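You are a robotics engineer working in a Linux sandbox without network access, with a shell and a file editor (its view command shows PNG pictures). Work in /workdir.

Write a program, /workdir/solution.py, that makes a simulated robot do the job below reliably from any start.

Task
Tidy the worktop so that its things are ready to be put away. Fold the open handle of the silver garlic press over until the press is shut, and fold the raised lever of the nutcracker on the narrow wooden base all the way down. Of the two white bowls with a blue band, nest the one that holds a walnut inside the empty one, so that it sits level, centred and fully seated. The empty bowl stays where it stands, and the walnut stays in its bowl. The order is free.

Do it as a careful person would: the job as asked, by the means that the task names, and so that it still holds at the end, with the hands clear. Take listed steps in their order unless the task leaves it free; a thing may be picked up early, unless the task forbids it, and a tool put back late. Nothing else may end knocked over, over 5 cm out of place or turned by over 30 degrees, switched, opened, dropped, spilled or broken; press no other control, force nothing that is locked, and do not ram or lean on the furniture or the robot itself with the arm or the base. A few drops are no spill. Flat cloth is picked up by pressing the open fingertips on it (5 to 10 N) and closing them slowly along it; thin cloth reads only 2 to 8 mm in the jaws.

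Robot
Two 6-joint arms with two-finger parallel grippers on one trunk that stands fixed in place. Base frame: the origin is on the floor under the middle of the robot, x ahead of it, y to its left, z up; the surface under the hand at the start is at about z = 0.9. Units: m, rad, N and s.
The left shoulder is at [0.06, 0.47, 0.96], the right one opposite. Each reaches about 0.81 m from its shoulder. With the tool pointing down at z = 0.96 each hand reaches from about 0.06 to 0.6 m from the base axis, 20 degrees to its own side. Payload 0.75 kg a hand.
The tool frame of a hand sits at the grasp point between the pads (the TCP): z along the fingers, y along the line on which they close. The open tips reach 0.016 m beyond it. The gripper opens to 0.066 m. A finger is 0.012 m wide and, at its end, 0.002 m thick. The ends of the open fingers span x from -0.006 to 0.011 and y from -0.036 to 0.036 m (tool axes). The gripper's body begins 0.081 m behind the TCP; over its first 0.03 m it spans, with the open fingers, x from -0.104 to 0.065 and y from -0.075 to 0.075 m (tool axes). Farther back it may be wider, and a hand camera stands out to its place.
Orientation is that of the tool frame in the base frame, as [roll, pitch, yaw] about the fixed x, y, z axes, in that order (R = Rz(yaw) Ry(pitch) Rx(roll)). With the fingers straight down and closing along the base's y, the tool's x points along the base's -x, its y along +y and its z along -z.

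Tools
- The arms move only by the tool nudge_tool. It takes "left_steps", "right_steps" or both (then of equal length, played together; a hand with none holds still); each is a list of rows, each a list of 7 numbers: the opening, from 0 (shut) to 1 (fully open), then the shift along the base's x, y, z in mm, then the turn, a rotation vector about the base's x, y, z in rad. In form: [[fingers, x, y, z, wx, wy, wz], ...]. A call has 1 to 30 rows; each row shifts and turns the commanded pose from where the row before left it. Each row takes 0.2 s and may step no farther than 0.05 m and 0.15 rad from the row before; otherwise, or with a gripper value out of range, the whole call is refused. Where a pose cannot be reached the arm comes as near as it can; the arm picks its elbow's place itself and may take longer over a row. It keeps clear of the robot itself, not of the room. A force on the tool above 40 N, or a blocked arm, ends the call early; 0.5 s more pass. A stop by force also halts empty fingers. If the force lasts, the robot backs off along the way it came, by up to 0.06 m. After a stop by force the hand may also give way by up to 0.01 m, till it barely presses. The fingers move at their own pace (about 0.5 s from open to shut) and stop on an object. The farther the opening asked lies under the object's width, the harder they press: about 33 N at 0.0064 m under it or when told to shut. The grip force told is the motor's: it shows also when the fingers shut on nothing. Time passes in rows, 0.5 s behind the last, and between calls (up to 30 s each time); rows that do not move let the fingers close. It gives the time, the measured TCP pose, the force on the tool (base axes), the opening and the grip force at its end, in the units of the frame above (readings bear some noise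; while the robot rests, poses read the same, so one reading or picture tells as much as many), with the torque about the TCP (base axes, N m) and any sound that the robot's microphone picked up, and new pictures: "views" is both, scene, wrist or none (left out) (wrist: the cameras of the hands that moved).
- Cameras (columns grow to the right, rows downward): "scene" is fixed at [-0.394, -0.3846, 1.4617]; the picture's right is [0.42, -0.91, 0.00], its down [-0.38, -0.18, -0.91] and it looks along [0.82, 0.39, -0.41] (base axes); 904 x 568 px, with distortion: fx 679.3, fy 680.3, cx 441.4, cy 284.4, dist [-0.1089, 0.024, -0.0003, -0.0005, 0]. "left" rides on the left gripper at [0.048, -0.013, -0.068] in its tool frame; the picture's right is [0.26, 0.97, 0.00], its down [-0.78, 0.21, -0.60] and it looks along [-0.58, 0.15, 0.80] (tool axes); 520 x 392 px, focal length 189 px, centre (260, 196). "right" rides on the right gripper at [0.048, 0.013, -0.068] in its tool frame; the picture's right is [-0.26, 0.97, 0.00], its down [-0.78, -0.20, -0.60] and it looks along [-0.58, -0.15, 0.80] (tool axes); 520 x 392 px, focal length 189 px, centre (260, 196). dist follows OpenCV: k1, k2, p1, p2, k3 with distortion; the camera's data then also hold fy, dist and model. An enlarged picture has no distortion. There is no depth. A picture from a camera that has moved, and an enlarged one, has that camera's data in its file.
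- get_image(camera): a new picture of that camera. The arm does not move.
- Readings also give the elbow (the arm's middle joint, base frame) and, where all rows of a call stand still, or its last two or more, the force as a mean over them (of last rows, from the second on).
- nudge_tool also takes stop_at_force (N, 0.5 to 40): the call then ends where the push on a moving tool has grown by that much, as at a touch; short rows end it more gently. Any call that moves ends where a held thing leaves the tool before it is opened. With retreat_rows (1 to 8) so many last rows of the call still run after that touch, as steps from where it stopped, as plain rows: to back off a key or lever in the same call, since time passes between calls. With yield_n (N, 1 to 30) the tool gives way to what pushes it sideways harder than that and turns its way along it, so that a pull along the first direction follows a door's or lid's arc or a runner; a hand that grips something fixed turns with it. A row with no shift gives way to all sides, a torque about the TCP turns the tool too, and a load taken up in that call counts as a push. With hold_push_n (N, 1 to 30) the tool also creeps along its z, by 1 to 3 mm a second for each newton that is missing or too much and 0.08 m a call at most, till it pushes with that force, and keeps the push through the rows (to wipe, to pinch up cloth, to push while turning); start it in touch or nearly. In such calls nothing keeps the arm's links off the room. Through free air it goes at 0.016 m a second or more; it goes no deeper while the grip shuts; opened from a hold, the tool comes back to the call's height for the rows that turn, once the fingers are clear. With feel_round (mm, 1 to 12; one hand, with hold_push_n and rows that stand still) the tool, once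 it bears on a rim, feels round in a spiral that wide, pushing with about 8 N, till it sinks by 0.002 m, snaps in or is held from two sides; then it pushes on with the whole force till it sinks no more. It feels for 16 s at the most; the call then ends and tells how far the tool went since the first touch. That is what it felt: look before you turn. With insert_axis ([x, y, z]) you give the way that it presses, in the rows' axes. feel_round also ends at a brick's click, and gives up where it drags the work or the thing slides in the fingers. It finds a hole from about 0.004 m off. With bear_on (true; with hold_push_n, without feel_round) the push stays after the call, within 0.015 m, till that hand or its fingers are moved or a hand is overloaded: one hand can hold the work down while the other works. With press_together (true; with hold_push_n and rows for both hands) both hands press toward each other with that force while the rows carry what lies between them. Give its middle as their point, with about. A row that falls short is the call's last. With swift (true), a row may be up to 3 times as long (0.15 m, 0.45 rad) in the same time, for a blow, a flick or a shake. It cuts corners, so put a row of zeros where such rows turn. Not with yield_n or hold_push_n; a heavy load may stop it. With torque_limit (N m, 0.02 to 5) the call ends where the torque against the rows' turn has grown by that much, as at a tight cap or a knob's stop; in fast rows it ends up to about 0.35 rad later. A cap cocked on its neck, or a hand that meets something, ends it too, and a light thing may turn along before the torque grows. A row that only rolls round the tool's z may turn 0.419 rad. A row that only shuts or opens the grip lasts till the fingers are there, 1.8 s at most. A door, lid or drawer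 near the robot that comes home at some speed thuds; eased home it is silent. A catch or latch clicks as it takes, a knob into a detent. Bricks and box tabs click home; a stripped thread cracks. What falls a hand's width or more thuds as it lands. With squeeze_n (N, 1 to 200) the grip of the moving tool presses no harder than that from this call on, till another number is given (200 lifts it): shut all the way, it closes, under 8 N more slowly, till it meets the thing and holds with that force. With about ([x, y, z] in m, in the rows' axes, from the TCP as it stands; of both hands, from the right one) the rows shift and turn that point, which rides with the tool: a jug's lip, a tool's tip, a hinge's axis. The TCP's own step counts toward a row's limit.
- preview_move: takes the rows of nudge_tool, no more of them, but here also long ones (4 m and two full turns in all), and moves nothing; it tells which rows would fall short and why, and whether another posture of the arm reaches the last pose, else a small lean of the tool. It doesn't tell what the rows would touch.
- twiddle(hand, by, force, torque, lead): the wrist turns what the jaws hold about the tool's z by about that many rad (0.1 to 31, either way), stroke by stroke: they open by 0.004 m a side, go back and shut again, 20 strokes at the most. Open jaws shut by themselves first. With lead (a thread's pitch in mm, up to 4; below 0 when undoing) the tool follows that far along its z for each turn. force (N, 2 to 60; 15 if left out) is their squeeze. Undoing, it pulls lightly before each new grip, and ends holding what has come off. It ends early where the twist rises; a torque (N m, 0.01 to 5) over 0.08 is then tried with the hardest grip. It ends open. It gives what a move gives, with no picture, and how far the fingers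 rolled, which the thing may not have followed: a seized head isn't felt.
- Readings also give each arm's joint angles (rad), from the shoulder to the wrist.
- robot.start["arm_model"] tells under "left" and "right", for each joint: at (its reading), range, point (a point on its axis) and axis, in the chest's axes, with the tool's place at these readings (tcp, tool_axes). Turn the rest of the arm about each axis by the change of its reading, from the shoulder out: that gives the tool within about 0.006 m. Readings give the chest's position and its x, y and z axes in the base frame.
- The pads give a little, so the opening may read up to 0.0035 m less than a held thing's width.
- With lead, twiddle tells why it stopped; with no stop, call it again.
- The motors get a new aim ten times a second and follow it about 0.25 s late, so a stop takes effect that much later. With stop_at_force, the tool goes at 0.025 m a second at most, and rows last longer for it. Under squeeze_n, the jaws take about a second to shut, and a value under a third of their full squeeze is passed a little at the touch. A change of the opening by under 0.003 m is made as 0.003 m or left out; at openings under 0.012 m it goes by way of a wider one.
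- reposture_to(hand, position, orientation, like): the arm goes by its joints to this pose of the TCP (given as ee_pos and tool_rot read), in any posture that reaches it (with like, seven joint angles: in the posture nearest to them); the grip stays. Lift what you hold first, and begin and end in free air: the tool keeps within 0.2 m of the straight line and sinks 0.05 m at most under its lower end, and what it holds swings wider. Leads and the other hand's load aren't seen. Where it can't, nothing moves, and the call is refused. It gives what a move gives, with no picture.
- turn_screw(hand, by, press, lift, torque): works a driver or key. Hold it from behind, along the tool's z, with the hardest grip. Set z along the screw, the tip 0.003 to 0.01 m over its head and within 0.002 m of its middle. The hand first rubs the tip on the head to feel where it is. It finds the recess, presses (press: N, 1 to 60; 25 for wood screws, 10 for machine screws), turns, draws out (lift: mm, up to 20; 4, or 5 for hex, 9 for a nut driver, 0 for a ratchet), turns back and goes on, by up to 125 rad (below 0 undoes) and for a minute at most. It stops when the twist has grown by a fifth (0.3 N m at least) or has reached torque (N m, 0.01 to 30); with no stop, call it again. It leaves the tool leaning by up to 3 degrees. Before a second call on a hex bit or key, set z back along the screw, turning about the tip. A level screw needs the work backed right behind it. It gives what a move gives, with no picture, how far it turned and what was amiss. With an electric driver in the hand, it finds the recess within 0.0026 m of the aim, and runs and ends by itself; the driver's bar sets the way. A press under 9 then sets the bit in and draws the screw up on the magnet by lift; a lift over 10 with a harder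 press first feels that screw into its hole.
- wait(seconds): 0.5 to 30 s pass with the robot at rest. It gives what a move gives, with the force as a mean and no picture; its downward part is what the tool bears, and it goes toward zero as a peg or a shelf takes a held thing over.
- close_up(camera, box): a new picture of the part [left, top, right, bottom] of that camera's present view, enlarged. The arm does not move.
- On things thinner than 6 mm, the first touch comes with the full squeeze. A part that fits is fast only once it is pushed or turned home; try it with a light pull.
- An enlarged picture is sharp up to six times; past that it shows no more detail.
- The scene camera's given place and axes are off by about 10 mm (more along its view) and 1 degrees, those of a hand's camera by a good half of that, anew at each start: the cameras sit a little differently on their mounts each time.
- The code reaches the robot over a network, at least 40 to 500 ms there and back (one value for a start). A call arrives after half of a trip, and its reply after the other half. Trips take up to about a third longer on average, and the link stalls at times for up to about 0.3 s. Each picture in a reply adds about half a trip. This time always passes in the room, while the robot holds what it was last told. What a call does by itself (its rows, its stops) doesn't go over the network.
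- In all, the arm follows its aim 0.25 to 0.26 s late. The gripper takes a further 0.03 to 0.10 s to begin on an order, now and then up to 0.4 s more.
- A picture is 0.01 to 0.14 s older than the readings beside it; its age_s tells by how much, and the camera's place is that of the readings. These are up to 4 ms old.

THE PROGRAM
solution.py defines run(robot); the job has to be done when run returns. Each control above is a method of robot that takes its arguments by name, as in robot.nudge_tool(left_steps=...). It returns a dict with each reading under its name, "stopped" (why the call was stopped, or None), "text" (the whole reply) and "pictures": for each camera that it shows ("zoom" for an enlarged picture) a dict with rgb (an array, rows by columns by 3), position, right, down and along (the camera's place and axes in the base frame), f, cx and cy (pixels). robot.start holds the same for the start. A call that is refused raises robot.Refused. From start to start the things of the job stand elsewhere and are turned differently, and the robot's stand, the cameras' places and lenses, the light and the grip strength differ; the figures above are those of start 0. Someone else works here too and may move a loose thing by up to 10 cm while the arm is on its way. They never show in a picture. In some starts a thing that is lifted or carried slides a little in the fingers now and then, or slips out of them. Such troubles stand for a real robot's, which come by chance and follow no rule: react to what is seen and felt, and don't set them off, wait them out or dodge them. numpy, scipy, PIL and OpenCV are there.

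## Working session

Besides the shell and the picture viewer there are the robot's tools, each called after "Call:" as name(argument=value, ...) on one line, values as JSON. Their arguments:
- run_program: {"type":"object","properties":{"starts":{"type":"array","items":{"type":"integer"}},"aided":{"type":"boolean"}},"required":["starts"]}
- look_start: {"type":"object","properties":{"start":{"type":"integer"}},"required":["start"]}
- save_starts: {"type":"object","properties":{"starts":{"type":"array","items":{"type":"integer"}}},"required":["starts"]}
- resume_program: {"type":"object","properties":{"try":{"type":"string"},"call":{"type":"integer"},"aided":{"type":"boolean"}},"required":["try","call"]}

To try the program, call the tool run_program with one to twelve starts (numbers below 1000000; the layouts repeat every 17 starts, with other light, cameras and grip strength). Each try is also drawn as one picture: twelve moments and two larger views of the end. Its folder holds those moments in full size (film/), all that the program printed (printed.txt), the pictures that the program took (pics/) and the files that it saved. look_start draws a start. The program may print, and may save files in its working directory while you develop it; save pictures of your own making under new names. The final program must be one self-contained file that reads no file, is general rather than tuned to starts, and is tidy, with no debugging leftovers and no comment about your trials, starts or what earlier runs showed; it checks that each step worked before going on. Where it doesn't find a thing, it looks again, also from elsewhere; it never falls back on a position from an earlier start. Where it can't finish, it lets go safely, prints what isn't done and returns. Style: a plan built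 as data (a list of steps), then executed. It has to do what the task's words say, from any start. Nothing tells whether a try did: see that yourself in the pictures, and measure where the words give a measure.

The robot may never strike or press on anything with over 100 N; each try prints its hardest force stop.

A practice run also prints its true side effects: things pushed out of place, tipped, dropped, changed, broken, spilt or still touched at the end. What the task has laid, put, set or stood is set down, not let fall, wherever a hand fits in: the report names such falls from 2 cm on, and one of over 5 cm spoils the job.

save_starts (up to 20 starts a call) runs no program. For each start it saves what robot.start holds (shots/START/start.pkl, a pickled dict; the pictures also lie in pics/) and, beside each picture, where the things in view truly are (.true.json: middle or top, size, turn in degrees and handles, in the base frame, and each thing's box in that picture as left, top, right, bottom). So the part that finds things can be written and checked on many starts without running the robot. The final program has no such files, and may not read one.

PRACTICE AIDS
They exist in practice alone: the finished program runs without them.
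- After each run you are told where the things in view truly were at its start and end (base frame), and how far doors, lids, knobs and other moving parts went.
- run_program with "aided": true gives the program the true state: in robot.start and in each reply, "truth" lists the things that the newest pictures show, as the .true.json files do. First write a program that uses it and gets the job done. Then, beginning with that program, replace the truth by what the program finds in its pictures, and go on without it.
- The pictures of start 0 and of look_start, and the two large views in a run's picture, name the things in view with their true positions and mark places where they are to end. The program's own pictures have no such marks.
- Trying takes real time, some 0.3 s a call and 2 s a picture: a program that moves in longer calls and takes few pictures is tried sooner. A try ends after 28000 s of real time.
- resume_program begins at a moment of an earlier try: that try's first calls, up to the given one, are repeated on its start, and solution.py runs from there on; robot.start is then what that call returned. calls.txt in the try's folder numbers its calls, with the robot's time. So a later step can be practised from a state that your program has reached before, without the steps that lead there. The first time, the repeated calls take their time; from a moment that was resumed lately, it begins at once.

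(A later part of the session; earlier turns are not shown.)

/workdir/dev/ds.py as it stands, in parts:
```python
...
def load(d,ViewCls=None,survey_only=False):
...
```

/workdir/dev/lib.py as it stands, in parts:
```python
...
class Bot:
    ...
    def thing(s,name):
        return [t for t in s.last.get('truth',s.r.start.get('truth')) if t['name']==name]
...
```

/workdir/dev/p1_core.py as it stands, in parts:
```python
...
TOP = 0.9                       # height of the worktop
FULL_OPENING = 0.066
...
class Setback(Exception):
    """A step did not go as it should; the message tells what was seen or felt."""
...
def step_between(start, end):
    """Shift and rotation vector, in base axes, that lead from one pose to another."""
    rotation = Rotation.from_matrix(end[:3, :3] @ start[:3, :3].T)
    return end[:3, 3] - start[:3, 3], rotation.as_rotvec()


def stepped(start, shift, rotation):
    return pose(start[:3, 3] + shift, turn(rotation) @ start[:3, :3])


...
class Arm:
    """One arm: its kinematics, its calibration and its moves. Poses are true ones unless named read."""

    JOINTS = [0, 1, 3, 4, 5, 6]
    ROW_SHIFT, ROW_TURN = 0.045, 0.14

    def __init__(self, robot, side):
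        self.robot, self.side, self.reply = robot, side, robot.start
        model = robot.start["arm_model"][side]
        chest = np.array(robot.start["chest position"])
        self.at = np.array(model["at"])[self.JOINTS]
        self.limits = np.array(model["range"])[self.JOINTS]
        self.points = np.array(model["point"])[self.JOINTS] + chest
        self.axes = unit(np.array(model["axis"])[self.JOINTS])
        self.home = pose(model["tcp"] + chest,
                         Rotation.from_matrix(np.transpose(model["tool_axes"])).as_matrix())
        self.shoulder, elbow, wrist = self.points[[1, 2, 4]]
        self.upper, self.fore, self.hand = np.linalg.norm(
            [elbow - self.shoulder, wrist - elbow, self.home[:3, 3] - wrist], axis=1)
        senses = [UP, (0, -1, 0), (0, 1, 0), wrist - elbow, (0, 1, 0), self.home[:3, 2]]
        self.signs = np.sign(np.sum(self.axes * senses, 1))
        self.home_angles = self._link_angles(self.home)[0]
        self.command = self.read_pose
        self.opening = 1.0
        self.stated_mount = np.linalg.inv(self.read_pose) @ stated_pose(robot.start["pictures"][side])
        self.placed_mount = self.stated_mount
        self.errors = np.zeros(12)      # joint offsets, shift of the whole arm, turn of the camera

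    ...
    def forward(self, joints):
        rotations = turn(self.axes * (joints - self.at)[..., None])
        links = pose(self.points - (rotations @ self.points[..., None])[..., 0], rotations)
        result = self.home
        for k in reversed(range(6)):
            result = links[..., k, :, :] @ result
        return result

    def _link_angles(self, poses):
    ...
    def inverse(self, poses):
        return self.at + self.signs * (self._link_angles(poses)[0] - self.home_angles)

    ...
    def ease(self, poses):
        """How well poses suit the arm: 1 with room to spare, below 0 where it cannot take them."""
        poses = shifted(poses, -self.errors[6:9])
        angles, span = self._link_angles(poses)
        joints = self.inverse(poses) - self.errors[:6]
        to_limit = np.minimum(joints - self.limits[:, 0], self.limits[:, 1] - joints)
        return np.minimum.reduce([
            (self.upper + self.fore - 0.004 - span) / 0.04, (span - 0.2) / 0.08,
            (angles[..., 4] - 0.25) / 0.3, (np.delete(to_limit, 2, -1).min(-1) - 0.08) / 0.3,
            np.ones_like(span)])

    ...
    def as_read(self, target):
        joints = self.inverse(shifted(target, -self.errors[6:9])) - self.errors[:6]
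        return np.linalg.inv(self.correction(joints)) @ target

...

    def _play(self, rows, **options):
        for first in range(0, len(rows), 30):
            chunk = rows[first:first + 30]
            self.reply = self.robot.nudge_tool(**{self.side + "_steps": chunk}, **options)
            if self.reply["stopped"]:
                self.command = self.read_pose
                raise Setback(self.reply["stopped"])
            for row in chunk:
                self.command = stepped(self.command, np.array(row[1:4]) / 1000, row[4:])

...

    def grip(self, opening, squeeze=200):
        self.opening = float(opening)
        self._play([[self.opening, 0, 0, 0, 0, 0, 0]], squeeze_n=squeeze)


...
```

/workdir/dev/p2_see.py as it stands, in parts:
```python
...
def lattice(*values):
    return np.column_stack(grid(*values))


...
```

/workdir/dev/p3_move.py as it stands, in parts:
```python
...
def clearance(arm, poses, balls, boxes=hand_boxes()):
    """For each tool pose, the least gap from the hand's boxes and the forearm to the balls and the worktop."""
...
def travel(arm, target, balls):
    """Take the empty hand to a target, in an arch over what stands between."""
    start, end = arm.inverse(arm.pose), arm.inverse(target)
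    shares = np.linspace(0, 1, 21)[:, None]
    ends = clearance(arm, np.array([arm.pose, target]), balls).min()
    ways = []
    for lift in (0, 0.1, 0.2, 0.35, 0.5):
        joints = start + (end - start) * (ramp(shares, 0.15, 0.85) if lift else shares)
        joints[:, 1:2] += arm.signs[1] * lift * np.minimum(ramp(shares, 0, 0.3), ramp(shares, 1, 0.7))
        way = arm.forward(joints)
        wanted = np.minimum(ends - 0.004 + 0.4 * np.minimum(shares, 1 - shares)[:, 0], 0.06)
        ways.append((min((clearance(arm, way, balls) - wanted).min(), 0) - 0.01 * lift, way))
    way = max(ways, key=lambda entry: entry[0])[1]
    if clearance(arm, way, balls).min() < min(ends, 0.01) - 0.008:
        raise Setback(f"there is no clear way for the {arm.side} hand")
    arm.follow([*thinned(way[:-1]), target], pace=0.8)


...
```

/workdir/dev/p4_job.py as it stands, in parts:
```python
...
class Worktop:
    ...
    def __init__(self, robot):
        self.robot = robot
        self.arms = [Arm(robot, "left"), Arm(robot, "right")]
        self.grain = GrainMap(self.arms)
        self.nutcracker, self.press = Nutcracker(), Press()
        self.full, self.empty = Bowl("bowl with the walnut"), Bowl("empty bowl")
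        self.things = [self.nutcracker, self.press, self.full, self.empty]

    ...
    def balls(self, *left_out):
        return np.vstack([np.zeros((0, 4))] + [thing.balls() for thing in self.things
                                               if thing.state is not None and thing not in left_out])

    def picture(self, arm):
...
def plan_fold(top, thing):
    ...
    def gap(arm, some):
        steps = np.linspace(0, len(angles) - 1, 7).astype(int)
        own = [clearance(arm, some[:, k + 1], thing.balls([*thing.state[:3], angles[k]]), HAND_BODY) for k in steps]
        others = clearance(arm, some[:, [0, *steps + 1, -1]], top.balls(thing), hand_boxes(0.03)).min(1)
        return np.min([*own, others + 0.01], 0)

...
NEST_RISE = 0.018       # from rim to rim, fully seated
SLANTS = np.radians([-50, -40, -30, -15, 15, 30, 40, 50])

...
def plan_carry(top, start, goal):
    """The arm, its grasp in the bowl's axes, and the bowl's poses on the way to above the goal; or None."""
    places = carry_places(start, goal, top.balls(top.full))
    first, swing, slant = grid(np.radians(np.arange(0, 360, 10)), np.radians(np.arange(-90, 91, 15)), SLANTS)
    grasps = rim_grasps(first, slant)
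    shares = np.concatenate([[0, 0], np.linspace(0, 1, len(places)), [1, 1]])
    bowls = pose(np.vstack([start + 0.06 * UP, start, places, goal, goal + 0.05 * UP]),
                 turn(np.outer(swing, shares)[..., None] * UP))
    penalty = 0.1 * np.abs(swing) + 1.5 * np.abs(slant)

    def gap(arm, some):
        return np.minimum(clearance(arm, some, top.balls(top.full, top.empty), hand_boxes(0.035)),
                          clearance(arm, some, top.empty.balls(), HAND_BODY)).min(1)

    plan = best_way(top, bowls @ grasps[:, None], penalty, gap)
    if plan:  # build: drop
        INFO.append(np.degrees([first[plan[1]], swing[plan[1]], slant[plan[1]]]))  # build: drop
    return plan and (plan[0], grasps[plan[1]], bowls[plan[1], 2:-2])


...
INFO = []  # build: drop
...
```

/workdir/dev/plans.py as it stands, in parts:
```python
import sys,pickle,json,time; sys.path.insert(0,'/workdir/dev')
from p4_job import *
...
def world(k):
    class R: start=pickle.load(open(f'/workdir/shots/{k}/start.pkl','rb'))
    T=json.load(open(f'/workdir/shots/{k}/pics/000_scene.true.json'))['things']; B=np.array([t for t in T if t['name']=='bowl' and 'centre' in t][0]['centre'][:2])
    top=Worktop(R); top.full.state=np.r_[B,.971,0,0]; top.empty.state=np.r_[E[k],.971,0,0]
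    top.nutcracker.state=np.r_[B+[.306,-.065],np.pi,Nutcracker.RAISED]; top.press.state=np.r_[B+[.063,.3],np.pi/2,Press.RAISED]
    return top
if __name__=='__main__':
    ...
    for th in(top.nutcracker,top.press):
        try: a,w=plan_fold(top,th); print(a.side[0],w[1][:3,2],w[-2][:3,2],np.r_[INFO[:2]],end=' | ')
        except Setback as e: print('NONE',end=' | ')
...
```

```bash
cd /workdir; python3 - <<'E'
s=open('dev/p1_core.py').read()
s=s.replace('''    ROW_SHIFT, ROW_TURN = 0.045, 0.14
''','''    ROW_SHIFT, ROW_TURN = 0.045, 0.14
    SLACK = np.array([0.003, 0.018, 0.008, 0.006, 0.006, 0.008])    # how far friction lets each joint trail
''')
s=s.replace('''        self.opening = 1.0
''','''        self.lead = np.zeros(6)         # how far each joint's command has gone into that slack
        self.opening = 1.0
''',1)
old=s[s.index("    def _play("):s.index("    def grip(")]
new='''    def _play(self, rows):
        for first in range(0, len(rows), 30):
            chunk = rows[first:first + 30]
            self.reply = self.robot.nudge_tool(**{self.side + "_steps": chunk})
            if self.reply["stopped"]:
                self.command, self.lead = self.read_pose, np.zeros(6)
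                raise Setback(self.reply["stopped"])
            for row in chunk:
                self.command = stepped(self.command, np.array(row[1:4]) / 1000, row[4:])

    def _command(self, commands, pace):
        rows, last = [], self.command
        for command in commands:
            shift, rotation = step_between(last, command)
            count = int(np.ceil(max(np.linalg.norm(shift) / (self.ROW_SHIFT * pace),
                                    np.linalg.norm(rotation) / (self.ROW_TURN * pace), 1)))
            rows += [[self.opening, *(1000 * shift / count).tolist(), *(rotation / count).tolist()]] * count
            self.lead = np.clip(self.lead + self.inverse(command) - self.inverse(last), -self.SLACK, self.SLACK)
            last = command
        self._play(rows + [[self.opening, 0, 0, 0, 0, 0, 0]])

    def follow(self, path):
        """Go briskly through these poses in free air."""
        self._command([self.as_read(target) for target in path], 0.8)

    def track(self, path):
        """Go through closely spaced poses one by one, each from where the tool has got to."""
        for target in path:
            joints = self.inverse(target)
            wanted = joints - self.inverse(self.pose)
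            slack = np.clip(self.SLACK * np.sign(wanted) - self.lead, -4 * np.abs(wanted), 4 * np.abs(wanted))
            self._command([stepped(self.command, *step_between(self.pose, self.forward(joints + slack)))], 0.25)

    def settle(self, target, within):
        """Take up what the soft joints leave between the tool and its target."""
        for _ in range(4):
            shift, rotation = step_between(self.pose, target)
            if np.linalg.norm(shift) > within or np.linalg.norm(rotation) > 10 * within:
                self.track([target])

'''
s=s.replace(old,new)
s=s.replace('''    def grip(self, opening, squeeze=200):
        self.opening = float(opening)
        self._play([[self.opening, 0, 0, 0, 0, 0, 0]], squeeze_n=squeeze)
''','''    def grip(self, width):
        self.opening = float(min(width / FULL_OPENING, 1))
        self._play([[self.opening, 0, 0, 0, 0, 0, 0]])
''')
s=s.replace("(self.upper + self.fore - 0.004 - span) / 0.04","(self.upper + self.fore - 0.008 - span) / 0.07")
open('dev/p1_core.py','w').write(s)
s=open('dev/p3_move.py').read()
s=s.replace("target], pace=0.8)","target])")
open('dev/p3_move.py','w').write(s)
s=open('dev/p4_job.py').read()
s=s.replace('''        return np.vstack([np.zeros((0, 4))] + [thing.balls() for thing in self.things
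                                               if thing.state is not None and thing not in left_out])
''','''        return np.vstack([self.fence] + [thing.balls() for thing in self.things
                                         if thing.state is not None and thing not in left_out])

    def fence_in(self):
        """Other things stand behind and beside those of the job, from the nutcracker's hinge on: keep off there."""
        radius, centres = 0.12, np.vstack([thing.balls()[:, :2] for thing in self.things])
        (_, right), (back, left) = centres.min(0) - 0.045 - radius, centres.max(0) + 0.045 + radius
        sides = lattice(np.linspace(self.nutcracker.state[0] + 0.02, back, 4), [right, left], [TOP + 0.125], [radius])
        self.fence = np.vstack([sides, lattice([back + 0.03], np.linspace(right, left, 10), [TOP + 0.1], [radius])])
''')
s=s.replace('''        self.things = [self.nut''','''        self.fence = np.zeros((0, 4))
        self.things = [self.nut''')
s=s.replace("SLANTS = np.radians([-50, -40, -30, -15, 15, 30, 40, 50])","SLANTS = np.radians([-60, -50, -40, -30, -15, 15, 30, 40, 50, 60])")
s=s.replace("penalty = 0.1 * np.abs(swing) + 1.5 * np.abs(slant)","penalty = 0.1 * np.abs(swing) + 0.6 * slant ** 2")
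s=s.replace("others + 0.01]","others + 0.005]")
open('dev/p4_job.py','w').write(s)
s=open('dev/plans.py').read()
s=s.replace("    return top","    top.fence_in()\n    K=[t['centre'] for f in glob.glob(f'/workdir/shots/{k}/pics/*.true.json') for t in json.load(open(f))['things'] if t['name']=='coffee mill crank'][0]\n    top.mill=np.array([[*K[:2],1.11,.02],[K[0]+.07,K[1]+.012,1.06,.05],[K[0]+.07,K[1]+.012,.96,.075]])\n    return top").replace("import sys,","import sys,glob,")
s=s.replace("np.r_[INFO[:2]],end","np.r_[INFO[:2]],'mill %.3f'%clearance(a,w,top.mill).min() if th is top.nutcracker else '','sp %.3f'%a._link_angles(w)[1].max(),end")
open('dev/plans.py','w').write(s)
E
python3 dev/plans.py | sed 's/array//g; s/  */ /g'
```

```text
0 r [ 0.49 0.64 -0.59] [ 0.13 0.64 -0.75] [1. 0.02] mill 0.010 sp 0.515 | l [ 0.77 -0.49 -0.41] [ 0.77 -0. -0.64] [1. 0.01] sp 0.526 | ('r', ([0.9 , 0.03]), ([210., 60., 50.])) 1.7
1 r [ 0.66 0.64 -0.38] [ 0.13 0.64 -0.75] [0.25 0.01] mill 0.010 sp 0.580 | l [ 0.64 -0.49 -0.59] [ 0.64 -0. -0.77] [0.59 0.02] sp 0.557 | ('r', ([0.73, 0.03]), ([260., 0., 50.])) 1.4
2 r [ 0.66 0.64 -0.38] [ 0.13 0.64 -0.75] [0.78 0.01] mill 0.010 sp 0.543 | l [ 0.77 -0.41 -0.49] [ 0.77 -0. -0.64] [0.84 0.02] sp 0.477 | ('r', ([0.27, 0.03]), ([170., -15., -50.])) 1.7
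3 r [ 0.59 0.64 -0.49] [ 0.13 0.64 -0.75] [1. 0.01] mill 0.010 sp 0.519 | l [ 0.77 -0.41 -0.49] [ 0.77 -0. -0.64] [1. 0.02] sp 0.496 | ('r', ([0.93, 0.03]), ([240., 45., 50.])) 1.8
4 r [ 0.66 0.64 -0.38] [ 0.13 0.64 -0.75] [0.82 0.01] mill 0.010 sp 0.540 | l [ 0.77 -0.41 -0.49] [ 0.77 -0. -0.64] [0.95 0.02] sp 0.494 | ('r', ([0.81, 0.03]), ([170., -15., -50.])) 1.4
5 r [ 0.59 0.64 -0.49] [ 0.13 0.64 -0.75] [0.96 0.01] mill 0.010 sp 0.531 | l [ 0.77 -0.32 -0.56] [ 0.77 -0. -0.64] [1. 0.02] sp 0.448 | ('r', ([0.94, 0.04]), ([190., -15., -40.])) 1.3
6 r [ 0.66 0.64 -0.38] [ 0.13 0.64 -0.75] [0.39 0.01] mill 0.010 sp 0.571 | l [ 0.77 0.41 -0.49] [ 0.77 0.11 -0.63] [0.92 0.02] sp 0.534 | ('l', ([1. , 0.04]), ([ 80., 0., -40.])) 1.3
7 r [ 0.66 0.64 -0.38] [ 0.13 0.64 -0.75] [0.7 0.01] mill 0.010 sp 0.549 | l [ 0.77 -0.32 -0.56] [ 0.77 -0. -0.64] [0.93 0.02] sp 0.471 | ('l', ([0.58, 0.03]), ([180., 15., 50.])) 1.6
8 r [ 0.59 0.64 -0.49] [ 0.13 0.64 -0.75] [0.93 0.01] mill 0.010 sp 0.533 | l [ 0.77 -0.22 -0.6 ] [ 0.77 -0. -0.64] [0.95 0.02] sp 0.462 | ('r', ([1. , 0.04]), ([270., 0., 40.])) 1.6
9 r [ 0.59 0.64 -0.49] [ 0.13 0.64 -0.75] [0.93 0.01] mill 0.010 sp 0.533 | l [ 0.77 0.49 -0.41] [ 0.77 0.11 -0.63] [0.64 0.02] sp 0.548 | ('l', ([0.49, 0.03]), ([ 90., 0., -50.])) 1.6
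10 r [ 0.66 0.64 -0.38] [ 0.13 0.64 -0.75] [0.25 0.01] mill 0.010 sp 0.580 | NONE | ('r', ([0.85, 0.04]), ([170., 0., -40.])) 1.4
11 r [ 0.59 0.64 -0.49] [ 0.13 0.64 -0.75] [1. 0.01] mill 0.010 sp 0.518 | l [ 0.77 -0.41 -0.49] [ 0.77 -0. -0.64] [1. 0.02] sp 0.502 | ('r', ([1. , 0.03]), ([230., 30., 50.])) 1.5
12 r [ 0.59 0.64 -0.49] [ 0.13 0.64 -0.75] [0.93 0.01] mill 0.010 sp 0.533 | l [ 0.77 -0.22 -0.6 ] [ 0.77 -0. -0.64] [0.93 0.02] sp 0.460 | ('l', ([0.96, 0.03]), ([ 60., 45., -50.])) 1.6
13 r [ 0.59 0.64 -0.49] [ 0.13 0.64 -0.75] [0.96 0.01] mill 0.010 sp 0.530 | l [ 0.77 -0.32 -0.56] [ 0.77 -0. -0.64] [1. 0.02] sp 0.450 | ('r', ([0.98, 0.03]), ([250., 30., 50.])) 1.5
14 r [ 0.66 0.64 -0.38] [ 0.13 0.64 -0.75] [0.91 0.01] mill 0.010 sp 0.534 | l [ 0.77 -0.32 -0.56] [ 0.77 -0. -0.64] [1. 0.02] sp 0.456 | ('l', ([0.78, 0.03]), ([170., 15., 50.])) 1.6
15 r [ 0.66 0.64 -0.38] [ 0.13 0.64 -0.75] [0.68 0.01] mill 0.010 sp 0.551 | l [ 0.77 -0.32 -0.56] [ 0.77 -0. -0.64] [0.93 0.02] sp 0.465 | ('l', ([0.67, 0.03]), ([ 60., 0., -50.])) 1.4
16 r [ 0.66 0.64 -0.38] [ 0.13 0.64 -0.75] [0.97 0.01] mill 0.010 sp 0.524 | l [ 0.77 0.41 -0.49] [ 0.77 0.11 -0.63] [0.74 0.02] sp 0.538 | ('l', ([0.16, 0.03]), ([ 90., 0., -50.])) 1.7
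```

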